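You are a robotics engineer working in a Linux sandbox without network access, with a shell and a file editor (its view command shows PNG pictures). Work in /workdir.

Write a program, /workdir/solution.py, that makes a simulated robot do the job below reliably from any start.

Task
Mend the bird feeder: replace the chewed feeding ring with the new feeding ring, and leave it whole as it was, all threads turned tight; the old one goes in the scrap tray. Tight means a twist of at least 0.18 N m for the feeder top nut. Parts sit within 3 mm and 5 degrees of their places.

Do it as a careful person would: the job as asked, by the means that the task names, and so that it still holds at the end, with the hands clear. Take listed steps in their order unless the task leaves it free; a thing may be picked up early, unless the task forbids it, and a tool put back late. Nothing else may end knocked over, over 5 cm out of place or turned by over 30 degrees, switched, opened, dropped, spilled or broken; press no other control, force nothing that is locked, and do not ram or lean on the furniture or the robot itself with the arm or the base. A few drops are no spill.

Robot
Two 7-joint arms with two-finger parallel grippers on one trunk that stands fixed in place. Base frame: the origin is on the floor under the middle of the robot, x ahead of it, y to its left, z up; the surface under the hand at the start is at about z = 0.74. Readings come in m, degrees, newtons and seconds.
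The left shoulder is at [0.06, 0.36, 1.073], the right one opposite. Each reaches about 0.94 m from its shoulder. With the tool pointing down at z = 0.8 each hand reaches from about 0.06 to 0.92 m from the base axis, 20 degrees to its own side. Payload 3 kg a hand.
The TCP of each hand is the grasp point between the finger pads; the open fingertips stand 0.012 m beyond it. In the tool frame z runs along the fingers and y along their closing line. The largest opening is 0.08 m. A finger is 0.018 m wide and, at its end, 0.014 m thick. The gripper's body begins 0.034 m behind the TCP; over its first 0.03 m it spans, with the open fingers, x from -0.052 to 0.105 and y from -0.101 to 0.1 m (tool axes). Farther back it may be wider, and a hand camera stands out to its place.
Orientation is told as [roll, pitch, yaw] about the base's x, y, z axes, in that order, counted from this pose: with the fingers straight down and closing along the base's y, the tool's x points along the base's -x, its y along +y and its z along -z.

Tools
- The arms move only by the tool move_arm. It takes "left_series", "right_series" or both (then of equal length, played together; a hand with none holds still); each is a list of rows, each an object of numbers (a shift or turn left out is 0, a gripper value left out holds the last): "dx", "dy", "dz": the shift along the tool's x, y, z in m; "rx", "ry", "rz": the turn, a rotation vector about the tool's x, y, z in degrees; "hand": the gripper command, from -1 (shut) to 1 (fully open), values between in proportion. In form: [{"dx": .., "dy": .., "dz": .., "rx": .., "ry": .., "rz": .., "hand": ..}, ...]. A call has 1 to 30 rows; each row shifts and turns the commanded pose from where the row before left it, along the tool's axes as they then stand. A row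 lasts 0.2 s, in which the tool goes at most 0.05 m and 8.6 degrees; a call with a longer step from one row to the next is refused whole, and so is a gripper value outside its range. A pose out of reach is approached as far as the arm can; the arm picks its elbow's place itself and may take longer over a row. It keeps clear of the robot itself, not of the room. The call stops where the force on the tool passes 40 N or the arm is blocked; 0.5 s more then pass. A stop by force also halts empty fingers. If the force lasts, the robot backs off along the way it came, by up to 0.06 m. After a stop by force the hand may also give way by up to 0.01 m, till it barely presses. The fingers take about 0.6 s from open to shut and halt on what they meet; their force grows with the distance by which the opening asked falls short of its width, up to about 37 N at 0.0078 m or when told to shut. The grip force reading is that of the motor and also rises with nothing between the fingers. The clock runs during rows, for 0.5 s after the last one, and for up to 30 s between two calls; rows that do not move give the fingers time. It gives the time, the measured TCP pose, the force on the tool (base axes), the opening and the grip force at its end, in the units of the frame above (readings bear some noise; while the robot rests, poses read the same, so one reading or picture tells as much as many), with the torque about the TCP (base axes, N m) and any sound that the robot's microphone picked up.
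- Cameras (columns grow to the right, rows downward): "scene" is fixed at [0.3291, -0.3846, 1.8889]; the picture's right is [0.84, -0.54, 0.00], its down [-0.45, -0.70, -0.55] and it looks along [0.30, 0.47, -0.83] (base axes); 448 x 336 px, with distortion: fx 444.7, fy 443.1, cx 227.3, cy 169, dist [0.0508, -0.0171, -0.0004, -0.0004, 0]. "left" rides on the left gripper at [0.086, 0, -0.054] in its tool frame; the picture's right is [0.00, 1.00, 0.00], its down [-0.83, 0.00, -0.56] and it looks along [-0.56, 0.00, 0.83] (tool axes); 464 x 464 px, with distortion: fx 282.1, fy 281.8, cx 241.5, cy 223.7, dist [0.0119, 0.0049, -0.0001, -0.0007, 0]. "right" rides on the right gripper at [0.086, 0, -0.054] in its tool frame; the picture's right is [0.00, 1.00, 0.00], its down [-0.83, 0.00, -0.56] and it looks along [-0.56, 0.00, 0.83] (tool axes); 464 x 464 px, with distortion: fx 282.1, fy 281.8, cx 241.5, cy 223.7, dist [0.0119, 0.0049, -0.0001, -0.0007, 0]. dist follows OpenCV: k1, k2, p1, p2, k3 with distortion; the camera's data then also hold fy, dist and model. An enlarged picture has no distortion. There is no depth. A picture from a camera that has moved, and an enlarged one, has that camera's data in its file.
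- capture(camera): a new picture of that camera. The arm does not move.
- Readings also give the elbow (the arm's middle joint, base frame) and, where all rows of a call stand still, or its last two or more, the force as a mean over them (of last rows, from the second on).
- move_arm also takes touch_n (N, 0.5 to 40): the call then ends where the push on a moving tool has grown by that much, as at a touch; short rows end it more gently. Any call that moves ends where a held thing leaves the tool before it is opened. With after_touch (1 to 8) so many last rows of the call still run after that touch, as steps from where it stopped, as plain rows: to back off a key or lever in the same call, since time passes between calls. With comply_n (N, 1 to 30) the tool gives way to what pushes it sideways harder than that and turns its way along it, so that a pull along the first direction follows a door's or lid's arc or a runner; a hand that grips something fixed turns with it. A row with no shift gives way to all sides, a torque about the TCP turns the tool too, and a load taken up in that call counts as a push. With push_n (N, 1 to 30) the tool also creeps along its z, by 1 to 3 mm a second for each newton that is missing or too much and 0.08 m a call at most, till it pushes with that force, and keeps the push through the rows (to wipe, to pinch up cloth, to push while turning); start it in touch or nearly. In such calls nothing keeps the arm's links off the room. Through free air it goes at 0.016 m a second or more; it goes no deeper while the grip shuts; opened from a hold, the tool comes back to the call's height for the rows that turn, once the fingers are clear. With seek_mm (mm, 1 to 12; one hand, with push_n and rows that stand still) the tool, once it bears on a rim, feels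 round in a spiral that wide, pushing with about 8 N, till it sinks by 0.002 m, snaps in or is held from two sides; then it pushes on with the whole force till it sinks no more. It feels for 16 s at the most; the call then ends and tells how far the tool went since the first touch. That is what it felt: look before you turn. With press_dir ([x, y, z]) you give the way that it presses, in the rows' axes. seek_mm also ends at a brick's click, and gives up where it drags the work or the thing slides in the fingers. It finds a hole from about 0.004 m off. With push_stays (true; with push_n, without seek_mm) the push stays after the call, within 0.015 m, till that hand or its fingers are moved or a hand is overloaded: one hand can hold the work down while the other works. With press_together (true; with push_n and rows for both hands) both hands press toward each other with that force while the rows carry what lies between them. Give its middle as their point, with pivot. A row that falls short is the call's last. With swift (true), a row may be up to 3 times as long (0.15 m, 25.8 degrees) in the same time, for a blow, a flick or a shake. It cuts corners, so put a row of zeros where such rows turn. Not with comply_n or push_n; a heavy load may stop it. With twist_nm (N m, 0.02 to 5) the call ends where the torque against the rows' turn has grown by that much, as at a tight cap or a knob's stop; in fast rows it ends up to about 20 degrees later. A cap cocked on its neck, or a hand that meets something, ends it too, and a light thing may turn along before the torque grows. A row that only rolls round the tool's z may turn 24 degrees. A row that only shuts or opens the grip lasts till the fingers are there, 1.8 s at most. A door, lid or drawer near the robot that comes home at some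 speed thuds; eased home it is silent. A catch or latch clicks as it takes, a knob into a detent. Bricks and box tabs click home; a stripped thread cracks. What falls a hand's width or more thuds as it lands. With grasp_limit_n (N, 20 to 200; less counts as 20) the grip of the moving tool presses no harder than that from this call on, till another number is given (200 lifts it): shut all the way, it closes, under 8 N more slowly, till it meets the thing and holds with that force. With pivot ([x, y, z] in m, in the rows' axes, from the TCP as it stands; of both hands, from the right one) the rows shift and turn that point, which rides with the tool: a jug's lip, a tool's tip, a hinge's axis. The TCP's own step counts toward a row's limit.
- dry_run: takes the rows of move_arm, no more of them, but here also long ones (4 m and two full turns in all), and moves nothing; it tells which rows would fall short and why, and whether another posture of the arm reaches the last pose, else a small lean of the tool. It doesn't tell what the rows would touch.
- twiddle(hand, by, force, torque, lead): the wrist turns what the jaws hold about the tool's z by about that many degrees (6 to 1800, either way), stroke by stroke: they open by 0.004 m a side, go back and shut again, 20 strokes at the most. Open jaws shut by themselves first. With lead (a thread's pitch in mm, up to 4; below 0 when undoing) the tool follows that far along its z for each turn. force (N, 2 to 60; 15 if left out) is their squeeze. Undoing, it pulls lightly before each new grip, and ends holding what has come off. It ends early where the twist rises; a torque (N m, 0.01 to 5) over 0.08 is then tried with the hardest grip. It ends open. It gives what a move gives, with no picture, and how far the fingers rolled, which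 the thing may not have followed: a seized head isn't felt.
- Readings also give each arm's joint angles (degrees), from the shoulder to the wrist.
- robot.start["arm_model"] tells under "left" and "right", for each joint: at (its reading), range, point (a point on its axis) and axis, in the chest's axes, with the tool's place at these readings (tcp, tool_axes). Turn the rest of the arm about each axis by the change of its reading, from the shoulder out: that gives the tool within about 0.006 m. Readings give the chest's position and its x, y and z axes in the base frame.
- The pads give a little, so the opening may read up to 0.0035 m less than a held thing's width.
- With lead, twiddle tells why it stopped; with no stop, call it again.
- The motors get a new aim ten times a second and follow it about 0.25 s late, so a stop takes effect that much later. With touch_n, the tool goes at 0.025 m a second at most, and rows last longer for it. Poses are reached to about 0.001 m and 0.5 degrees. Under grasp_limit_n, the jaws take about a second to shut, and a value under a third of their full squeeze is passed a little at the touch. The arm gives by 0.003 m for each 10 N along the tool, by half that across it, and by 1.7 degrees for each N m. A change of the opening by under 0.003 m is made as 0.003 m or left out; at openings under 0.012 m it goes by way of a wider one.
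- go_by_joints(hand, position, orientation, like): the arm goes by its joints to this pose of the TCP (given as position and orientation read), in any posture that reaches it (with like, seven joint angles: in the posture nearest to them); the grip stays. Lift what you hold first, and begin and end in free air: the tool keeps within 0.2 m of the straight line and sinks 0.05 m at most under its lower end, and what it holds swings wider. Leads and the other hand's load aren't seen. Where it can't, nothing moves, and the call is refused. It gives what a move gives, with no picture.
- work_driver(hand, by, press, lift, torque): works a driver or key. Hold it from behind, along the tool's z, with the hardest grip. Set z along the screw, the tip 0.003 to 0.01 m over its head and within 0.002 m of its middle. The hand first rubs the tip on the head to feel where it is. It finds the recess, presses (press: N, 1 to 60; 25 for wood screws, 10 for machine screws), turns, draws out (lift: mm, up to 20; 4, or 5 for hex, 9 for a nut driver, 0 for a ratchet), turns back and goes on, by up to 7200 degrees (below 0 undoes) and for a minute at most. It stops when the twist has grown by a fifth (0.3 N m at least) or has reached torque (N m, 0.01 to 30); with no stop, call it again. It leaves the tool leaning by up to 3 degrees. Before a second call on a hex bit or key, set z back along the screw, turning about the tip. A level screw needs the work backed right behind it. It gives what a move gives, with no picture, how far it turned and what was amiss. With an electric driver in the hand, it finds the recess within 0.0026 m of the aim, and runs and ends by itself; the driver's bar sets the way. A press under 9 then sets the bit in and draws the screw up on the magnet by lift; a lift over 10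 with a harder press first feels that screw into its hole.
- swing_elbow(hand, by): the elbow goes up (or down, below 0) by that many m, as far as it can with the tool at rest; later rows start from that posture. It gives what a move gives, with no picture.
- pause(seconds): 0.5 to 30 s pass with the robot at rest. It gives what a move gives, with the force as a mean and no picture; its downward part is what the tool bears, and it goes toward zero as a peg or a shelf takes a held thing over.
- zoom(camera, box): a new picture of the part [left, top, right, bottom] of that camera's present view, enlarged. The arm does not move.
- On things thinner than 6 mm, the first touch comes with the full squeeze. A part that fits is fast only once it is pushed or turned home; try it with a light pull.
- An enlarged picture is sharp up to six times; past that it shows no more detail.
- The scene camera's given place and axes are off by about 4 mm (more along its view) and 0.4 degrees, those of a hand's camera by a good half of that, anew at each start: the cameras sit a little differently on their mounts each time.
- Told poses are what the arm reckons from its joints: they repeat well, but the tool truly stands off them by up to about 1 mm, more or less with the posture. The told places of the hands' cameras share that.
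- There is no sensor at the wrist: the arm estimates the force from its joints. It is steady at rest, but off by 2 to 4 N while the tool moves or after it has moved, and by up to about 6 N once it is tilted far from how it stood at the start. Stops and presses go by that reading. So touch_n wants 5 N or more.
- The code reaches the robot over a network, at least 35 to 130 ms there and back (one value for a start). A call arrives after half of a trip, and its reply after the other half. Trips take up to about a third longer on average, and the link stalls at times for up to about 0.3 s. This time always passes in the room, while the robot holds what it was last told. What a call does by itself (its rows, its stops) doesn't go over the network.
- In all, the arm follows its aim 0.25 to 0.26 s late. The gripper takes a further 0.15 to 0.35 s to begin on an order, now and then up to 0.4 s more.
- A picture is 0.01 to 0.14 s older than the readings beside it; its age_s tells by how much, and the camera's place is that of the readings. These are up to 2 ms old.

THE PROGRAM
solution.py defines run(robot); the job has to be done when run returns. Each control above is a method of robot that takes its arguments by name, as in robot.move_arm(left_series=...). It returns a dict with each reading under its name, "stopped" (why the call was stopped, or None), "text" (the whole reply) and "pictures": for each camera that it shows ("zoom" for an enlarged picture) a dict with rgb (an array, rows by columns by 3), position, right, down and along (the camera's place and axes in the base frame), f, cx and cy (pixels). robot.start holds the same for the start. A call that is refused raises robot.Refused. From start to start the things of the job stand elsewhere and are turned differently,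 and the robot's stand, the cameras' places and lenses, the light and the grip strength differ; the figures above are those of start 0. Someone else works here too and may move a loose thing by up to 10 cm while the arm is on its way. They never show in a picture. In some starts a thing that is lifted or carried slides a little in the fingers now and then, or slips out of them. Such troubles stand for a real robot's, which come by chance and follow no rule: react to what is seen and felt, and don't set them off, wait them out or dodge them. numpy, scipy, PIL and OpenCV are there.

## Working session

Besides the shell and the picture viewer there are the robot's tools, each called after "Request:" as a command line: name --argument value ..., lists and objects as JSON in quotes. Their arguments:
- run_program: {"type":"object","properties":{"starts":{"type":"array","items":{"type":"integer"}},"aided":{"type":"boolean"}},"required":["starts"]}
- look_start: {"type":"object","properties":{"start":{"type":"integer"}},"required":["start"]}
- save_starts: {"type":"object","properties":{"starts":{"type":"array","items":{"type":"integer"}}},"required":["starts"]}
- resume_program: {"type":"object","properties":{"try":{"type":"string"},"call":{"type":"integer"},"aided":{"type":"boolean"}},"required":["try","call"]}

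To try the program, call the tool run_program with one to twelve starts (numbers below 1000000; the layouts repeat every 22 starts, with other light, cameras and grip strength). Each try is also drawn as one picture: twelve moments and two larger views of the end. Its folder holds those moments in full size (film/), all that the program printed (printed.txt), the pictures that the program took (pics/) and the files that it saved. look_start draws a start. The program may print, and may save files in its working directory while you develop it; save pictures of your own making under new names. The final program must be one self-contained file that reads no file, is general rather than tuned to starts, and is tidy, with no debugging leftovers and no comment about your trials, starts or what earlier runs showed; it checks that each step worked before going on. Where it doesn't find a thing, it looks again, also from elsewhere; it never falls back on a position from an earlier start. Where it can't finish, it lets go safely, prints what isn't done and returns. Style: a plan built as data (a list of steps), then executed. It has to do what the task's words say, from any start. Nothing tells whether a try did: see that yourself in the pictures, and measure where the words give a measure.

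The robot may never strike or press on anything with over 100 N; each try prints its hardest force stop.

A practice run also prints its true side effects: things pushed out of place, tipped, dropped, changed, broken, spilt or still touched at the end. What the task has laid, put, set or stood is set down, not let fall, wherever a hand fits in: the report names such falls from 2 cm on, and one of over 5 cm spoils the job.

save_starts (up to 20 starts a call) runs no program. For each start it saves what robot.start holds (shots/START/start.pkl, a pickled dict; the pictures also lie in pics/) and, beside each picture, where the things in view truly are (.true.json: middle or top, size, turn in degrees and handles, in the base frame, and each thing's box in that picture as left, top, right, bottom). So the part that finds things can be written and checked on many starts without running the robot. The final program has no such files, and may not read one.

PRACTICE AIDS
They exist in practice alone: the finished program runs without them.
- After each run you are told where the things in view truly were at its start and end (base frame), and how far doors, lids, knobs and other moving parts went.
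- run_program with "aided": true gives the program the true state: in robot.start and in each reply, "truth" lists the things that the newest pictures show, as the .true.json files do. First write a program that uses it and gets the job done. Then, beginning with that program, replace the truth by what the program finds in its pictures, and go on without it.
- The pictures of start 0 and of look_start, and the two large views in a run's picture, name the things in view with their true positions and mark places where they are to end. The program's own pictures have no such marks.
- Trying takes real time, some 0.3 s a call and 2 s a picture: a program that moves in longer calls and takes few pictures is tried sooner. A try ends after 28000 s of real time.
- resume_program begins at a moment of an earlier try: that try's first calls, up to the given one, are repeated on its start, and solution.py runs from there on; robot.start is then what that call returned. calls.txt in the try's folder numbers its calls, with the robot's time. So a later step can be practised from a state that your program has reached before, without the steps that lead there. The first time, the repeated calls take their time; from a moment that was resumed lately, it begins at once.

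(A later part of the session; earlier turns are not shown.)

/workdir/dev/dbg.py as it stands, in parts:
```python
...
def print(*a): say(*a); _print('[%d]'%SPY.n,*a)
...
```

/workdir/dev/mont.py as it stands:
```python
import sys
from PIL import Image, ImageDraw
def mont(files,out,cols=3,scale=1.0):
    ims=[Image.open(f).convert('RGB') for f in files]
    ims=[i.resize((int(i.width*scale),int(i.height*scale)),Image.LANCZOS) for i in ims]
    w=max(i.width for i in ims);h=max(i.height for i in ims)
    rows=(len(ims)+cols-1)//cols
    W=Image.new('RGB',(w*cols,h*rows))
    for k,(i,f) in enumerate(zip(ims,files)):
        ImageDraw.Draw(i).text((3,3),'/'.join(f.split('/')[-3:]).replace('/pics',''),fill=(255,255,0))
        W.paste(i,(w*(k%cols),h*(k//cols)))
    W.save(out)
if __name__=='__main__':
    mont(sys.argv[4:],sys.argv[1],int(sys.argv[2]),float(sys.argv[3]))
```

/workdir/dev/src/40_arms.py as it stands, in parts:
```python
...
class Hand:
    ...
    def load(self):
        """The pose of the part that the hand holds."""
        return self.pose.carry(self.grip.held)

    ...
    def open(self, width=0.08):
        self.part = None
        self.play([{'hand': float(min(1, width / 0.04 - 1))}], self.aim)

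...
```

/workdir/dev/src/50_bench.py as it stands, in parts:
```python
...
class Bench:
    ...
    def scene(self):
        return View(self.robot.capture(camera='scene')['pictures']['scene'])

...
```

```bash
cd /workdir/dev; cat dbg.py mkres.py lg.py; ls ../runs | tail -30; ls ..
```

```text
# ======== dev only
import time, pickle, traceback
np.set_printoptions(precision=4, suppress=True, linewidth=220)
TRUE = {'dish':'bird feeder dish','old ring':'chewed feeding ring','new ring':'new feeding ring','tube':'seed tube','collar':'tube collar','roof':'feeder roof','nut':'feeder top nut','tray':'scrap tray'}
MID = {'dish':.0806,'old ring':.018,'new ring':.018,'tube':.04,'collar':.009,'roof':.022,'nut':.012,'tray':.015}
class Spy:
    def __init__(s, robot): s.r=robot; s.start=robot.start; s.Refused=robot.Refused; s.truth={}; s.n=0; s.t=0; s.fresh=set()
    def __getattr__(s, k):
        def f(**kw):
            r=getattr(s.r,k)(**kw); s.n+=1; s.t=r.get('clock',s.t)
            if r.get('pictures'): s.fresh={t['name'] for t in r.get('truth') or []}
            for t in r.get('truth') or []: s.truth[t['name']]=t
            return r
        return f
SPY=None; LAST=[]; SHEET=[]
_print=print; LOG=open('log.txt','w',buffering=1)
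def say(*a): _print('[%d %.0fs]'%(SPY.n,SPY.t),*a,file=LOG)
def print(*a): say(*a); _print('[%d]'%SPY.n,*a)
def err(name,pose):
    n='dish' if name=='tip' else name; t=SPY.truth.get(TRUE[n])
    if not t or not pose: return ''
    c=pose.out(UP*(MID[n]-(SEAT['tip'] if name=='tip' else 0)))
    return 'err %s tilt %s yaw %s%s'%(np.round((c-t['centre'])*1000,1),t.get('tilt'),t['yaw'],'' if TRUE[n] in SPY.fresh else ' (stale)')
def keep(name,pose):
    sc=' '.join('%.2f/%.2f'%l[4:] for l in LAST)
    if LAST:
        view,group,p,others,e,c=next((l for l in LAST if l[2] is pose),LAST[0])
        im=np.ascontiguousarray(view.rgb.astype(np.uint8))
        for u in view.pixels(view.outline(placed(group,p),others)[0]): cv2.circle(im,tuple(np.clip(np.round(u),-999,999).astype(int).tolist()),1,(0,255,255) if pose else (255,0,255),-1)
        cv2.putText(im,'%d %s %.2f/%.2f'%(SPY.n,name,e,c),(4,22),0,0.75,(255,255,0),2); SHEET.append(cv2.resize(im,(310,310),interpolation=cv2.INTER_AREA))
    LAST.clear(); return sc
def flush():
    for k in range(0,len(SHEET),30):
        ims=SHEET[k:k+30]; ims=ims+[ims[0]*0]*(-len(ims)%6)
        cv2.imwrite('fits%d.jpg'%(k//30),np.vstack([np.hstack(ims[i:i+6]) for i in range(0,len(ims),6)])[...,::-1])
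def snapshot(job):
    return dict(n=SPY.n,at={k:(v.p.tolist(),v.R.tolist()) for k,v in job.at.items()},stack=list(job.stack),level=job.level,table=job.table and dict(job.table.__dict__),
        hands=[dict(name=h.name,part=h.part,grip=h.grip and (h.grip.tilt,tuple(h.grip.held),h.grip.width),me=h.mount_error and tuple(h.mount_error),yaw=h.aim.yaw,aim=tuple(h.aim.pose)) for h in job.hands],
        start=START,more={k:v for k,v in job.__dict__.items() if isinstance(v,(float,int,str,bool))})
SNAPS={}; JOINTS={'left':[],'right':[]}
def NOTE(kind,*a):
    if kind=='locate': LAST.append(a)
    elif kind=='move':
        h,r,o=a; JOINTS[h.name].append(h.joints)
        if VERBOSE or r['stopped'] or o or np.linalg.norm(h.aim.pose.p-h.pose.p)>0.003:
            say('  mv',h.name[0],h.pose.p,'yaw %.0f'%h.stance.yaw,'d',np.round((h.pose.p-h.aim.pose.p)*1000,1),'F',h.force,'T',h.torque,'w',h.opening,o or '',(r['stopped'] or '').replace('the commanded pose is now the measured one','').replace('the force on the tool changed by as much as was asked','TOUCH').replace('the torque grew by the amount asked','TWIST')[:260])
    elif kind=='found': j,n=a[:2]; keep(n,None); say('found',n,j.at[n].p,'lean %.1f'%j.at[n].lean,a[2:],err(n,j.at[n]))
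    elif kind=='seen': j,n,p=a; say(' seen',n,p and p.p,p and 'lean %.1f'%p.lean,keep(n,p),err(n,p))
    elif kind=='held':
        j,h,p=a; d=p and h.load
        say(' held',h.part,p and ('off %s tilt %.1f'%(np.round(d.into(p.p)*1000,1),np.degrees(np.arccos(min(1,d.axis@p.axis))))),keep(h.part,p),err(h.part,p))
    elif kind=='examined':
        j,n,h,res,p,e,views=a; LAST.clear()
        say('exam',n,h.name,'cam',np.round(e.p*1000,1),p.p,'axis',p.axis,'lean %.1f'%p.lean,[('%.0f'%r[2].lean,round(float(r[0]),2),round(float(r[1][-3]),2)) for r in res],err(n,p))
        for v in views: LAST.append((v,j.group(n),p,j.things([n]),0,0)); keep(n,p)
    elif kind=='sighted':
        j,n,s=a; keep(n,s and s[1]); say(' sighted',n,s and ('%.2f'%s[0],s[1].p,'lean %.0f'%s[1].lean,err(n,s[1])))
    elif kind=='way' and a[2]: j,n,w=a; say(' way',n,w.hand.name,'tilt',w.grip.tilt,'yaw %.0f'%w.stance.yaw,'lean %.0f'%j.at[n].lean,'lands %.0f'%landing(n,w.grip)[0])
    elif kind=='map':
        j=a[0]; t=j.table; im=np.zeros((*t.CELLS,3),np.uint8); im[t.to_edge>0]=(90,160,200); im[t.to_unknown==0]=(0,0,255)
        for s,p in j.things(): cv2.circle(im,tuple(int(v[0]) for v in t.cell(p.p[None])[::-1]),int(s.radius/t.CELL),(255,255,255))
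        cv2.imwrite('map.png',im[::-1,::-1])
    elif kind=='lowered': j,h,o=a; say(' lowered',h.part,'%.1f'%(o*1000))
    elif kind=='seated': say(' seated',a[1],np.round(a[2]*1000,1),'%.1f'%a[3])
    elif kind=='gap': say(' gap %.2f'%(a[1]*1000))
    elif kind=='spot': say(' spot',a[1],a[2].p)
    elif kind=='step':
        for k,v in JOINTS.items():
            if v: say('  joints',k,np.min(v,0).round(),np.max(v,0).round()); v.clear()
        say('STEP',a[1],'cpu %.0f'%time.process_time()); SNAPS[a[1]]=snapshot(a[0]); pickle.dump(SNAPS,open('snaps.pkl','wb'))
    else: say(kind,*a[kind=='way':])
_run=run
def run(robot):
    global SPY,START
    SPY=Spy(robot)
    START=S['start'] if 'S' in globals() else {**{k:v for k,v in robot.start.items() if k!='truth'},'pictures':{k:{**p,'rgb':np.broadcast_to(np.uint8(0),p['rgb'].shape)} for k,p in robot.start['pictures'].items()}}
    try: _run(SPY)
    except Exception: print(traceback.format_exc())
    flush()
VERBOSE=False
"""mkres.py TRY 'step title' [last title] -> res.py (dev harness to resume at a step)"""
import sys,pickle,zlib,base64,re,glob
import numpy as np
t,title=sys.argv[1:3]; last=sys.argv[3] if len(sys.argv)>3 else None
snaps=pickle.load(open(f'/workdir/runs/{t}/snaps.pkl','rb'))
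title=[k for k in snaps if title in k][0]; s=snaps[title]
if 'start' not in s:
    st=pickle.load(open('/workdir/shots/%s/start.pkl'%re.search(r'start(\d+)',t).group(1),'rb')); st.pop('truth',None)
    for p in st['pictures'].values(): p['rgb']=np.zeros_like(p['rgb'])
    s['start']=st
blob=base64.b85encode(zlib.compress(pickle.dumps(s))).decode()
open('res.py','w').write(f'''
import zlib,base64
S=pickle.loads(zlib.decompress(base64.b85decode({blob!r})))
_Job=Job
def restore(robot):
    now=robot.start; robot.start=S['start']; job=_Job(robot); robot.n=S['n']
    job.at={{k:Pose(np.array(p),np.array(R)) for k,(p,R) in S['at'].items()}}; job.stack=S['stack']; job.level=S['level']
    job.table=Table.__new__(Table); job.table.__dict__.update(S['table'])
    job.__dict__.update(S.get('more',{{}}))
    job.hands=[next(h for h in job.hands if h.name==d['name']) for d in S['hands']]
    for h,d in zip(job.hands,S['hands']):
        h.part=d['part']; h.grip=d['grip'] and Grip(d['grip'][0],Pose(*d['grip'][1]),d['grip'][2]); h.mount_error=d['me'] and Pose(*d['me'])
        h.aim=Stance(h.pose,d['yaw']); h.read(now); h.aim=Stance(Pose(*d['aim']),d['yaw']) if 'aim' in d else h.stance
    return job
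_k=[i for i,p in enumerate(PLAN) if p[0]=={title!r}][0]
_l=[i for i,p in enumerate(PLAN) if {last!r} and {last!r} in p[0]]
PLAN[:]=PLAN[_k:(_l[0]+1 if _l else None)]
class _Maker:
    def __call__(s,robot): return restore(robot)
    def __getattr__(s,k): return getattr(_Job,k)
Job=_Maker()
''')
print('resume',t,'call',s['n'],title)
import sys,re
t,a,b=sys.argv[1],int(sys.argv[2]),int(sys.argv[3]); w=int(sys.argv[4]) if len(sys.argv)>4 else 200
for l in open(f'/workdir/runs/{t}/log.txt'):
    m=re.match(r'\[(\d+) ',l)
    if m and a<=int(m.group(1))<=b: print(re.sub(r' +',' ',l.rstrip()).replace("; the commanded pose now lies on the row's line, as far along as the tool got",'').replace('stopped in row ','row').replace(' (left hand):','').replace(' (right hand):','')[:w])
036_start44
036_start45
036_start46
036_start47
036_start50
036_start51
036_start54
036_start57
036_start62
037_start34
038_start57
039_start54
040_start54
041_start34
042_start34
043_start34
044_start66
044_start67
044_start68
044_start69
044_start72
044_start73
044_start74
044_start76
044_start77
044_start78
044_start79
044_start81
045_start68
046_start74
__pycache__
dev
pics
runs
shots
solution.py
start0
```

```bash
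cd /workdir; ls runs | head -150 | tr '\n' ' '; echo; for t in 034_start26 034_start27 034_start31 034_start36; do echo == $t; grep -n "STEP\|Trouble\|new ring" runs/$t/log.txt | cut -c1-220 | sed -n 1,30p; done; ls runs/034_start26 runs/034_start26/pics | head -80
```

```text
003_start1 004_start20 005_start20 006_start20 007_start20 008_start14 008_start4 008_start5 008_start9 009_start20 010_start20 011_start20 012_start20 013_start20 014_start20 015_start20 016_start14 016_start4 016_start5 016_start9 017_start14 017_start5 017_start9 018_start0 018_start18 019_start3 019_start6 020_start6 021_start0 021_start1 021_start10 021_start11 021_start12 021_start2 021_start7 021_start8 022_start10 022_start12 022_start13 022_start15 022_start16 022_start17 022_start18 022_start19 022_start20 022_start21 023_start5 024_start10 024_start13 024_start14 024_start17 024_start18 024_start19 024_start4 024_start5 024_start9 025_start5 026_start5 027_start5 028_start5 029_start5 030_start4 031_start14 032_start4 033_start14 034_start26 034_start27 034_start31 034_start36 035_start17 035_start22 035_start23 035_start24 035_start25 035_start28 035_start29 035_start30 035_start33 035_start34 035_start37 035_start38 036_start34 036_start44 036_start45 036_start46 036_start47 036_start50 036_start51 036_start54 036_start57 036_start62 037_start34 038_start57 039_start54 040_start54 041_start34 042_start34 043_start34 044_start66 044_start67 044_start68 044_start69 044_start72 044_start73 044_start74 044_start76 044_start77 044_start78 044_start79 044_start81 045_start68 046_start74 
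== 034_start26
1:[0 0s] STEP find the things cpu 0
3:[22 24s] found new ring [0.6533 0.2157 0.7399] lean 0.0 (4, np.float64(0.94)) err [  8.3  -6.3 -13.1] tilt 22 yaw -118.0
5:[22 24s] STEP check the camera on the feeder cpu 18
7:[30 55s] STEP unscrew the nut cpu 20
25:[83 159s] STEP put the nut aside cpu 23
32:[91 172s] STEP take the roof off cpu 23
45:[109 196s] STEP take the collar off cpu 25
58:[127 221s] STEP get the new ring ready cpu 27
59:[144 244s] exam new ring left cam [ 2.5 -0.5  0.5] [0.6493 0.2109 0.7559] axis [ 0.2488 -0.2784  0.9277] lean 21.9 [('22', [0.82, 0.89, 0.92, 0.92]), ('158', [0.61, 0.74, 0.79, 0.86])] err [-0.2 -0.1 -0.4] tilt 22 yaw
61:[146 256s]  seen new ring [0.6496 0.2106 0.7554] lean 21.7 0.89/0.86 err [ 0.1 -0.4 -0.9] tilt 22 yaw -55.0
== 034_start27
1:[0 0s] STEP find the things cpu 0
3:[22 24s] found new ring [0.5878 0.3627 0.7393] lean 0.0 (5, np.float64(1.54)) err [ 1.8  1.7 -8.7] tilt 20 yaw -100.0
5:[22 24s] STEP check the camera on the feeder cpu 19
7:[30 56s] STEP unscrew the nut cpu 21
25:[85 161s] STEP put the nut aside cpu 23
32:[93 174s] STEP take the roof off cpu 24
45:[111 199s] STEP take the collar off cpu 26
58:[129 225s] STEP get the new ring ready cpu 28
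59:[146 248s] exam new ring left cam [-0.6  1.4  2.1] [0.586  0.355  0.7515] axis [-0.1202  0.3789  0.9176] lean 23.4 [('23', [0.83, 0.83, 0.91, 0.95]), ('157', [0.66, 0.81, 0.82, 0.84])] err [-0.1 -0.2  1.1] tilt 23 yaw
61:[148 257s]  seen new ring [0.5859 0.355  0.7512] lean 23.3 0.86/0.72 err [-0.3 -0.3  0.7] tilt 23 yaw -100.0
70:[163 276s] Trouble: the new ring slipped out of the fingers.
71:[166 278s]  sighted new ring ('0.90', array([0.6073, 0.3205, 0.7512]), 'lean 24', 'err [-0.  -0.3  0.7] tilt 24 yaw -125.0')
72:[175 300s] exam new ring left cam [-0.6  1.4  2.1] [0.6073 0.3207 0.7517] axis [0.0413 0.4017 0.9148] lean 23.8 [('24', [0.83, 0.87, 0.88, 0.9]), ('156', [0.7, 0.84, 0.85, 0.86])] err [-0.  -0.1  1.1] tilt 24 yaw -125
73:[192 332s] exam new ring left cam [-0.6  1.4  2.1] [0.607  0.3207 0.7516] axis [0.0407 0.403  0.9143] lean 23.9 [('24', [0.87, 0.88, 0.88, 0.91]), ('156', [0.75, 0.82, 0.84, 0.86])] err [-0.3 -0.   1. ] tilt 24 yaw -1
75:[194 344s]  seen new ring [0.6076 0.3208 0.7515] lean 23.9 0.86/0.83 err [0.4 0.  0.9] tilt 24 yaw -125.0
82:[205 356s] Trouble: the new ring slipped out of the fingers.
83:[205 356s]  spot new ring [0.54   0.45   0.7414]
85:[212 371s] Not done: get the new ring ready.
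== 034_start31
1:[0 0s] STEP find the things cpu 0
3:[22 26s] found new ring [0.5761 0.1352 0.7377] lean 1.3 (5, np.float64(1.3)) err [  2.9  -6.5 -15.3] tilt 25 yaw -52.0
5:[22 26s] STEP check the camera on the feeder cpu 16
7:[30 55s] STEP unscrew the nut cpu 18
25:[86 164s] STEP put the nut aside cpu 21
32:[94 176s] STEP take the roof off cpu 21
45:[112 202s] STEP take the collar off cpu 23
58:[130 227s] STEP get the new ring ready cpu 25
59:[147 253s] exam new ring left cam [ 3.3 -1.  -1.8] [0.5807 0.1455 0.7551] axis [-0.398  -0.1466  0.9056] lean 25.1 [('25', [0.73, 0.74, 0.78, 0.78]), ('155', [0.71, 0.73, 0.73, 0.78])] err [ 0.5 -0.1  1.4] tilt 25 yaw
61:[149 265s]  seen new ring [0.5809 0.1456 0.7548] lean 24.8 0.74/0.84 err [ 0.8 -0.   1.1] tilt 25 yaw -52.0
== 034_start36
1:[0 0s] STEP find the things cpu 0
3:[22 26s] found new ring [0.6317 0.4729 0.74  ] lean 0.0 (3, np.float64(1.01)) err [ 3.7  1.9 -8. ] tilt 19 yaw -68.0
5:[22 26s] STEP check the camera on the feeder cpu 16
7:[30 56s] STEP unscrew the nut cpu 18
17:[58 112s] Trouble: the nut is not between the fingers.
29:[99 192s] STEP put the nut aside cpu 22
36:[107 206s] STEP take the roof off cpu 23
49:[125 232s] STEP take the collar off cpu 24
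62:[143 256s] STEP get the new ring ready cpu 26
63:[160 279s] exam new ring left cam [ 2.   2.  -1.8] [0.6378 0.4658 0.7597] axis [-0.2308  0.3544  0.9062] lean 25.0 [('25', [0.84, 0.89, 0.91, 0.94]), ('160', [0.36, 0.46, 0.51, 0.7]), ('155', [0.49, 0.64, 0.72, 0.81])
65:[162 288s]  seen new ring [0.6375 0.4659 0.7594] lean 25.0 0.83/0.54 err [-0.8  0.2  0.7] tilt 25 yaw -85.0
71:[173 298s]  held new ring off [ 0.4 -0.1  1.6] tilt 2.1 0.65/0.63 0.65/0.63 0.63/0.64 err [-0.   0.9 -0.5] tilt 28 yaw -85.0
runs/034_start26:
calls.txt
film
film.png
fits0.jpg
fits1.jpg
log.txt
map.png
pics
printed.txt
snaps.pkl
solution.py
views.pkl

runs/034_start26/pics:
000_left.json
000_left.png
000_right.json
000_right.png
000_scene.json
000_scene.png
006_right.json
006_right.png
008_right.json
008_right.png
010_right.json
010_right.png
013_right.json
013_right.png
016_left.json
016_left.png
019_left.json
019_left.png
021_left.json
021_left.png
023_left.json
023_left.png
026_scene.json
026_scene.png
029_zoom.json
029_zoom.png
031_zoom.json
031_zoom.png
034_zoom.json
034_zoom.png
036_zoom.json
036_zoom.png
039_zoom.json
039_zoom.png
041_zoom.json
041_zoom.png
047_zoom.json
047_zoom.png
072_zoom.json
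072_zoom.png
096_zoom.json
096_zoom.png
104_zoom.json
104_zoom.png
106_zoom.json
106_zoom.png
113_zoom.json
113_zoom.png
115_zoom.json
115_zoom.png
117_zoom.json
117_zoom.png
124_zoom.json
124_zoom.png
127_zoom.json
127_zoom.png
133_zoom.json
133_zoom.png
136_zoom.json
136_zoom.png
138_zoom.json
138_zoom.png
145_zoom.json
145_zoom.png
147_zoom.json
```

```bash
cd /workdir; python - <<'E'
import json
for s in (4,5,9,14,0):
    import glob
    f=sorted(glob.glob(f'shots/{s}/pics/*scene.true.json')+glob.glob(f'shots/{s}/*scene.true.json'))
    d=json.load(open(f[0]))
    d=d if isinstance(d,list) else d.get('things',d)
    print(s)
    for t in d:
        if 'ring' in t['name'] or 'dish' in t['name']: print('  ',{k:v for k,v in t.items() if k!='box'})
E
```

```text
4
   {'name': 'bird feeder dish', 'centre': [0.62, 0.288, 0.821], 'size': [0.166, 0.17, 0.161], 'yaw': -168.0, 'tilt': 0, 'foot_top_z': [0.74, 0.901]}
   {'name': 'new feeding ring', 'centre': [0.645, 0.223, 0.77], 'size': [0.055, 0.055, 0.036], 'yaw': -121.0, 'tilt': 20, 'foot_top_z': [0.74, 0.801]}
   {'name': 'chewed feeding ring', 'centre': [0.62, 0.288, 0.766], 'size': [0.055, 0.055, 0.036], 'yaw': -168.0, 'tilt': 0, 'foot_top_z': [0.748, 0.784]}
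5
   {'name': 'bird feeder dish', 'centre': [0.591, 0.268, 0.823], 'size': [0.166, 0.17, 0.161], 'yaw': -111.0, 'tilt': 2, 'foot_top_z': [0.739, 0.907]}
   {'name': 'new feeding ring', 'centre': [0.586, 0.361, 0.766], 'size': [0.055, 0.055, 0.036], 'yaw': -100.0, 'tilt': 20, 'foot_top_z': [0.738, 0.795]}
   {'name': 'chewed feeding ring', 'centre': [0.59, 0.27, 0.768], 'size': [0.055, 0.055, 0.036], 'yaw': -110.0, 'tilt': 1, 'foot_top_z': [0.749, 0.787]}
9
   {'name': 'bird feeder dish', 'centre': [0.707, 0.188, 0.822], 'size': [0.166, 0.17, 0.161], 'yaw': -71.0, 'tilt': 1, 'foot_top_z': [0.74, 0.905]}
   {'name': 'new feeding ring', 'centre': [0.687, 0.278, 0.766], 'size': [0.055, 0.055, 0.036], 'yaw': -94.0, 'tilt': 19, 'foot_top_z': [0.737, 0.795]}
   {'name': 'chewed feeding ring', 'centre': [0.707, 0.188, 0.767], 'size': [0.055, 0.055, 0.036], 'yaw': -71.0, 'tilt': 1, 'foot_top_z': [0.749, 0.786]}
14
   {'name': 'bird feeder dish', 'centre': [0.644, 0.381, 0.822], 'size': [0.166, 0.17, 0.161], 'yaw': -80.0, 'tilt': 1, 'foot_top_z': [0.74, 0.905]}
   {'name': 'new feeding ring', 'centre': [0.637, 0.473, 0.766], 'size': [0.055, 0.055, 0.036], 'yaw': -71.0, 'tilt': 19, 'foot_top_z': [0.739, 0.792]}
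   {'name': 'chewed feeding ring', 'centre': [0.644, 0.381, 0.768], 'size': [0.055, 0.055, 0.036], 'yaw': -79.0, 'tilt': 1, 'foot_top_z': [0.749, 0.786]}
0
   {'name': 'bird feeder dish', 'centre': [0.716, 0.303, 0.821], 'size': [0.166, 0.17, 0.161], 'yaw': -157.0, 'tilt': 0, 'foot_top_z': [0.74, 0.901]}
   {'name': 'new feeding ring', 'centre': [0.847, 0.286, 0.758], 'size': [0.055, 0.055, 0.036], 'yaw': -97.0, 'tilt': 0, 'foot_top_z': [0.74, 0.776]}
   {'name': 'chewed feeding ring', 'centre': [0.716, 0.303, 0.766], 'size': [0.055, 0.055, 0.036], 'yaw': -157.0, 'tilt': 0, 'foot_top_z': [0.748, 0.784]}
```

```bash
cd /workdir/dev; ls ../runs/034_start26/pics | tail -20 | tr '\n' ' '; echo; ls ../runs/034_start27/pics | sed -n 60,110p | tr '\n' ' '; echo; python lg.py 034_start26 140 200 260; python lg.py 034_start27 140 170 260; python lg.py 034_start31 140 200 260;  python lg.py 034_start36 160 200 260
```

```text
181_left.json 181_left.png 183_left.json 183_left.png 185_left.json 185_left.png 187_left.json 187_left.png 190_left.json 190_left.png 192_left.json 192_left.png 194_left.json 194_left.png 196_left.json 196_left.png 198_left.json 198_left.png 200_left.json 200_left.png 
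138_zoom.png 140_zoom.json 140_zoom.png 147_zoom.json 147_zoom.png 149_zoom.json 149_zoom.png 156_zoom.json 156_zoom.png 158_left.json 158_left.png 160_left.json 160_left.png 162_left.json 162_left.png 165_left.json 165_left.png 166_scene.json 166_scene.png 168_zoom.json 168_zoom.png 170_zoom.json 170_zoom.png 172_zoom.json 172_zoom.png 175_zoom.json 175_zoom.png 177_zoom.json 177_zoom.png 182_left.json 182_left.png 184_left.json 184_left.png 186_left.json 186_left.png 188_left.json 188_left.png 190_left.json 190_left.png 192_left.json 192_left.png 197_left.json 197_left.png 200_zoom.json 200_zoom.png 203_zoom.json 203_zoom.png 205_zoom.json 205_zoom.png 207_zoom.json 207_zoom.png 
[144 244s] exam new ring left cam [ 2.5 -0.5 0.5] [0.6493 0.2109 0.7559] axis [ 0.2488 -0.2784 0.9277] lean 21.9 [('22', [0.82, 0.89, 0.92, 0.92]), ('158', [0.61, 0.74, 0.79, 0.86])] err [-0.2 -0.1 -0.4] tilt 22 yaw -55.0
[144 244s] way -45.2324994136344 0.8
[146 256s] seen new ring [0.6496 0.2106 0.7554] lean 21.7 0.89/0.86 err [ 0.1 -0.4 -0.9] tilt 22 yaw -55.0
[148 260s] mv l [0.656 0.2039 0.7795] yaw -46 d [-0.2 0.6 0.2] F [ 0.8 -1.3 0.6] T [ 0.18 0.02 -0.06] w 0.0798 {'touch_n': 9}
[150 262s] REL gripped ring c [0.654, 0.206, 0.773] r 86.5 brg-yaw 100 tilt 22 dyaw 113.0 | dish [0.621, 0.286, 0.821] 0 -168.0 | F [ 1.2 -1.4 0.9] T [ 0.18 0.04 -0.06] w 0.056
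[152 264s] REL pulled ring c [0.653, 0.207, 0.779] r 88.8 brg-yaw 101 tilt 22 dyaw 113.0 | dish [0.619, 0.289, 0.824] 2 -168.0 | F [ -1.1 1. -10.8] T [ 0.15 0.21 -0.08] w 0.056
[154 265s] REL twist 15 ring c [0.657, 0.205, 0.781] r 91.2 brg-yaw 102 tilt 21 dyaw 117.0 | dish [0.601, 0.277, 0.825] 3 -154.0 | F [ 2.4 -0.1 -7.3] T [ 0.05 0.02 -0.45] w 0.0557
[156 267s] REL twist -15 ring c [0.656, 0.198, 0.778] r 89.2 brg-yaw 101 tilt 20 dyaw 118.0 | dish [0.621, 0.28, 0.824] 2 -168.0 | F [ 0.4 0.4 -8.1] T [ 0.02 0.6 -0.17] w 0.0561
[158 269s] REL twist 30 ring c [0.663, 0.205, 0.777] r 89.4 brg-yaw 101 tilt 18 dyaw 119.0 | dish [0.587, 0.252, 0.823] 2 -133.0 | F [ 1.7 -0.5 -7. ] T [-0.11 0.32 -0.47] w 0.0547
[160 272s] REL twist -30 ring c [0.653, 0.197, 0.777] r 87.3 brg-yaw -259 tilt 19 dyaw -247.0 | dish [0.646, 0.284, 0.822] 1 174.0 | F [-0.8 -2.3 -6.3] T [0.05 0.83 0.3 ] w 0.0548
[162 276s] REL twist 45 ring c [0.663, 0.208, 0.776] r 88.9 brg-yaw 100 tilt 18 dyaw 118.0 | dish [0.578, 0.234, 0.822] 1 -117.0 | F [ 1.5 0. -8.1] T [ 0. 0.14 -0.48] w 0.0548
[164 280s] REL twist -45 ring c [0.649, 0.192, 0.777] r 86.3 brg-yaw -259 tilt 19 dyaw -249.0 | dish [0.642, 0.278, 0.822] 1 174.0 | F [ 0.5 -0.3 -6.5] T [0.31 1.1 0.19] w 0.0553
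[166 282s] REL twist 0 ring c [0.665, 0.194, 0.775] r 87.7 brg-yaw 101 tilt 16 dyaw 118.0 | dish [0.615, 0.266, 0.821] 0 -156.0 | F [ 1.3 -0.3 -8.1] T [ 0.16 0.32 -0.48] w 0.0534
[167 283s] mv l [0.657 0.2024 0.7862] yaw -46 d [ 0.8 -0.9 6.9] F [-5. 0.5 9.5] T [ 0.35 0.25 -0.2 ] w 0.0534 {'touch_n': 20}
[168 283s] REL back ring c [0.665, 0.193, 0.774] r 87.1 brg-yaw 99 tilt 16 dyaw 117.0 | dish [0.616, 0.265, 0.821] 0 -155.0 | F [-5. 0.5 9.5] T [ 0.35 0.25 -0.2 ] w 0.0534
[170 285s] REL open ring c [0.664, 0.195, 0.775] r 84.9 brg-yaw 99 tilt 17 dyaw 111.0 | dish [0.616, 0.265, 0.821] 0 -155.0 | F [ 0.7 -1.8 0.2] T [0.33 0.2 0.02] w 0.08
[170 285s] The feeder is mended and the chewed ring is in the scrap tray.
[146 248s] exam new ring left cam [-0.6 1.4 2.1] [0.586 0.355 0.7515] axis [-0.1202 0.3789 0.9176] lean 23.4 [('23', [0.83, 0.83, 0.91, 0.95]), ('157', [0.66, 0.81, 0.82, 0.84])] err [-0.1 -0.2 1.1] tilt 23 yaw -100.0
[146 248s] way 77.19444396771536 0.95
[148 257s] seen new ring [0.5859 0.355 0.7512] lean 23.3 0.86/0.72 err [-0.3 -0.3 0.7] tilt 23 yaw -100.0
[150 261s] mv l [0.5833 0.3658 0.7755] yaw 79 d [0.5 1.1 1.4] F [ 0. -1.8 3. ] T [0.34 0.16 0.22] w 0.08 {'touch_n': 9}
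[152 263s] REL gripped ring c [0.584, 0.359, 0.767] r 93.0 brg-yaw 204 tilt 23 dyaw 11.0 | dish [0.585, 0.266, 0.823] 1 -113.0 | F [ 2.1 -3.2 2.4] T [0.25 0.22 0.51] w 0.0549
[154 264s] REL pulled ring c [0.583, 0.358, 0.773] r 95.0 brg-yaw 203 tilt 22 dyaw 10.0 | dish [0.582, 0.263, 0.825] 3 -114.0 | F [ 1.2 -2.9 -6. ] T [ 0.36 0.25 -0.37] w 0.0549
[156 266s] REL twist 15 ring c [0.583, 0.357, 0.772] r 95.3 brg-yaw 204 tilt 22 dyaw 11.0 | dish [0.604, 0.264, 0.825] 3 -101.0 | F [ 0.3 -3.5 -7.6] T [ 0.41 0.15 -0.08] w 0.0549
[158 268s] REL twist -15 ring c [0.584, 0.36, 0.772] r 94.9 brg-yaw 203 tilt 22 dyaw 11.0 | dish [0.557, 0.269, 0.824] 3 -130.0 | F [ 2. -2.9 -6.5] T [ 0.16 -0.03 0.52] w 0.0549
[160 270s] REL twist 30 ring c [0.583, 0.357, 0.772] r 95.3 brg-yaw 204 tilt 22 dyaw 11.0 | dish [0.628, 0.273, 0.824] 3 -86.0 | F [-0.2 -2.8 -7.2] T [ 0.27 0.2 -0.35] w 0.0549
[162 273s] REL twist -30 ring c [0.583, 0.358, 0.768] r 94.5 brg-yaw 204 tilt 23 dyaw 11.0 | dish [0.536, 0.276, 0.823] 2 -144.0 | F [ 1.7 -4.5 -6.5] T [0.37 0.13 0.39] w 0.0549
[163 276s] mv l [0.5801 0.3607 0.7849] yaw 110 d [1.7 1. 1.8] F [-1.5 -1.4 -1.2] T [0.4 0.12 0.05] w 0.0456 row11 the held thing left the tool;
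[163 276s] Trouble: the new ring slipped out of the fingers.
[166 278s] sighted new ring ('0.90', array([0.6073, 0.3205, 0.7512]), 'lean 24', 'err [-0. -0.3 0.7] tilt 24 yaw -125.0')
[147 253s] exam new ring left cam [ 3.3 -1. -1.8] [0.5807 0.1455 0.7551] axis [-0.398 -0.1466 0.9056] lean 25.1 [('25', [0.73, 0.74, 0.78, 0.78]), ('155', [0.71, 0.73, 0.73, 0.78])] err [ 0.5 -0.1 1.4] tilt 25 yaw -52.0
[147 253s] way -27.18611547472969 0.95
[149 265s] seen new ring [0.5809 0.1456 0.7548] lean 24.8 0.74/0.84 err [ 0.8 -0. 1.1] tilt 25 yaw -52.0
[151 269s] mv l [0.5702 0.141 0.7785] yaw -24 d [-0.3 -1. -0.4] F [0.1 0.1 0.4] T [-0.04 0.26 -0.1 ] w 0.0797 {'touch_n': 9}
[153 270s] REL gripped ring c [0.574, 0.143, 0.77] r 85.1 brg-yaw 175 tilt 25 dyaw -44.0 | dish [0.657, 0.124, 0.821] 0 -8.0 | F [-0.9 0.6 -0.2] T [-0.18 0.06 -0.17] w 0.0555
[154 272s] mv l [0.5704 0.14 0.7849] yaw -25 d [-0.1 -2. -3. ] F [-1.7 -1.6 -8.8] T [-0.45 0.45 -0.74] w 0.0564
[155 272s] REL pulled ring c [0.571, 0.143, 0.776] r 88.8 brg-yaw 175 tilt 24 dyaw -42.0 | dish [0.658, 0.125, 0.823] 2 -7.0 | F [-1.7 -1.6 -8.8] T [-0.45 0.45 -0.74] w 0.0564
[157 274s] REL twist 15 ring c [0.57, 0.145, 0.778] r 89.5 brg-yaw -184 tilt 24 dyaw -40.0 | dish [0.659, 0.154, 0.824] 3 10.0 | F [-0.4 -3.2 -8.4] T [ 0.15 0.06 -0.28] w 0.0561
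[159 276s] REL twist -15 ring c [0.571, 0.15, 0.778] r 87.0 brg-yaw 175 tilt 23 dyaw -46.0 | dish [0.654, 0.124, 0.824] 3 -12.0 | F [ 0.2 3.2 -7.1] T [0.02 0.06 0.29] w 0.0561
[161 278s] REL twist 30 ring c [0.571, 0.142, 0.779] r 89.3 brg-yaw -184 tilt 23 dyaw -41.0 | dish [0.654, 0.175, 0.824] 3 26.0 | F [ 2.9 -1.2 -7.6] T [ 0.29 0.16 -0.26] w 0.0561
[163 281s] REL twist -30 ring c [0.572, 0.153, 0.778] r 88.2 brg-yaw 174 tilt 23 dyaw -46.0 | dish [0.646, 0.105, 0.824] 2 -27.0 | F [ 2.7 -0.9 -8.4] T [-0.11 -0.04 0.38] w 0.0561
[165 284s] REL twist 45 ring c [0.572, 0.14, 0.778] r 89.6 brg-yaw -185 tilt 24 dyaw -40.0 | dish [0.645, 0.192, 0.824] 3 40.0 | F [ 1.6 -1.2 -6. ] T [ 0.1 0.13 -0.69] w 0.0561
[167 288s] REL twist -45 ring c [0.574, 0.155, 0.778] r 87.8 brg-yaw 174 tilt 23 dyaw -47.0 | dish [0.633, 0.09, 0.824] 2 -42.0 | F [ 1.7 -0.2 -6.8] T [0.05 0.03 0.25] w 0.0561
[169 291s] REL twist 0 ring c [0.57, 0.147, 0.779] r 89.0 brg-yaw 176 tilt 24 dyaw -42.0 | dish [0.658, 0.134, 0.824] 3 -4.0 | F [-0.7 -1.8 -5.9] T [-0.05 0.24 -0.17] w 0.0561
[170 292s] mv l [0.5699 0.1432 0.7812] yaw -24 d [-0.6 1.2 2.3] F [-5. -3.3 -1.5] T [ 0.11 -0.06 -0.31] w 0.0561 {'touch_n': 20}
[171 292s] REL back ring c [0.569, 0.147, 0.771] r 87.1 brg-yaw 175 tilt 25 dyaw -43.0 | dish [0.655, 0.133, 0.821] 0 -4.0 | F [-5. -3.3 -1.5] T [ 0.11 -0.06 -0.31] w 0.0561
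[173 294s] REL open ring c [0.57, 0.147, 0.771] r 86.1 brg-yaw 175 tilt 26 dyaw -44.0 | dish [0.655, 0.133, 0.821] 0 -4.0 | F [-1.2 -0.8 1.7] T [-0.04 0.11 0.03] w 0.08
[173 294s] The feeder is mended and the chewed ring is in the scrap tray.
[160 279s] exam new ring left cam [ 2. 2. -1.8] [0.6378 0.4658 0.7597] axis [-0.2308 0.3544 0.9062] lean 25.0 [('25', [0.84, 0.89, 0.91, 0.94]), ('160', [0.36, 0.46, 0.51, 0.7]), ('155', [0.49, 0.64, 0.72, 0.81]), ('25', [0.83, 0.88, 0.91, 0.93])] err [-0.4 0.
[160 279s] way 77.81718985634143 0.95
[162 288s] seen new ring [0.6375 0.4659 0.7594] lean 25.0 0.83/0.54 err [-0.8 0.2 0.7] tilt 25 yaw -85.0
[164 292s] mv l [0.6313 0.4747 0.7826] yaw 81 d [-0.7 0.1 -0.4] F [-0.4 1.3 0.6] T [-0.39 -0.05 0.07] w 0.0796 {'touch_n': 9}
[166 294s] REL gripped ring c [0.634, 0.474, 0.777] r 95.1 brg-yaw 160 tilt 28 dyaw -17.0 | dish [0.638, 0.379, 0.821] 0 -68.0 | F [-0.4 2.5 0.8] T [-0.4 -0.08 0. ] w 0.0566
[168 295s] REL pulled ring c [0.634, 0.473, 0.786] r 94.1 brg-yaw 160 tilt 28 dyaw -17.0 | dish [0.638, 0.379, 0.821] 0 -68.0 | F [ 0.7 1. -1.3] T [-0.37 -0.09 -0.09] w 0.0566
[170 297s] REL higher ring c [0.633, 0.473, 0.794] r 94.1 brg-yaw 161 tilt 28 dyaw -17.0 | dish [0.638, 0.379, 0.821] 0 -68.0 | F [ 1. 1.1 -1.7] T [-0.38 -0.06 -0.16] w 0.0566
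[172 298s] REL free ring c [0.633, 0.473, 0.806] r 94.1 brg-yaw 161 tilt 28 dyaw -17.0 | dish [0.638, 0.379, 0.821] 0 -68.0 | F [ 0.1 0.7 -1.8] T [-0.33 -0.21 -0.11] w 0.0566
[173 298s] held new ring off [ 0.4 -0.1 1.6] tilt 2.1 0.65/0.63 0.65/0.63 0.63/0.64 err [-0. 0.9 -0.5] tilt 28 yaw -85.0
[173 298s] The feeder is mended and the chewed ring is in the scrap tray.
```

```bash
cd /workdir/dev; P=../runs/034_start27/pics; Q=../runs/034_start26/pics; R=../runs/034_start31/pics; ls $R | grep zoom.png | sed -n 14,40p | tr '\n' ' '; python mont.py m.png 4 0.9 $P/133_zoom.png $P/135_zoom.png $P/138_zoom.png $P/140_zoom.png $P/147_zoom.png $Q/133_zoom.png $Q/136_zoom.png $Q/138_zoom.png $Q/145_zoom.png 2>&1 | tail -3; ls $P | grep zoom.png | tr '\n' ' '
```

```text
    fp = builtins.open(filename, "rb")
FileNotFoundError: [Errno 2] No such file or directory: '../runs/034_start27/pics/133_zoom.png'
029_zoom.png 031_zoom.png 034_zoom.png 036_zoom.png 039_zoom.png 041_zoom.png 047_zoom.png 070_zoom.png 091_zoom.png 106_zoom.png 109_zoom.png 115_zoom.png 118_zoom.png 120_zoom.png 127_zoom.png 129_zoom.png 136_zoom.png 138_zoom.png 140_zoom.png 147_zoom.png 149_zoom.png 156_zoom.png 168_zoom.png 170_zoom.png 172_zoom.png 175_zoom.png 177_zoom.png 200_zoom.png 203_zoom.png 205_zoom.png 207_zoom.png 219_zoom.png 221_zoom.png 223_zoom.png 225_zoom.png 228_zoom.png 
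```

```bash
cd /workdir/dev; P=../runs/034_start27/pics; Q=../runs/034_start26/pics; ls $Q | grep zoom.png | tr '\n' ' '; python mont.py m.png 4 0.9 $P/168_zoom.png $P/170_zoom.png $P/172_zoom.png $P/175_zoom.png $(ls $Q/*zoom.png | tail -5 | head -4) 2>&1 | tail -3
```

```text
029_zoom.png 031_zoom.png 034_zoom.png 036_zoom.png 039_zoom.png 041_zoom.png 047_zoom.png 072_zoom.png 096_zoom.png 104_zoom.png 106_zoom.png 113_zoom.png 115_zoom.png 117_zoom.png 124_zoom.png 127_zoom.png 133_zoom.png 136_zoom.png 138_zoom.png 145_zoom.png 147_zoom.png 154_zoom.png 165_zoom.png 167_zoom.png 169_zoom.png 172_zoom.png 174_zoom.png 
```

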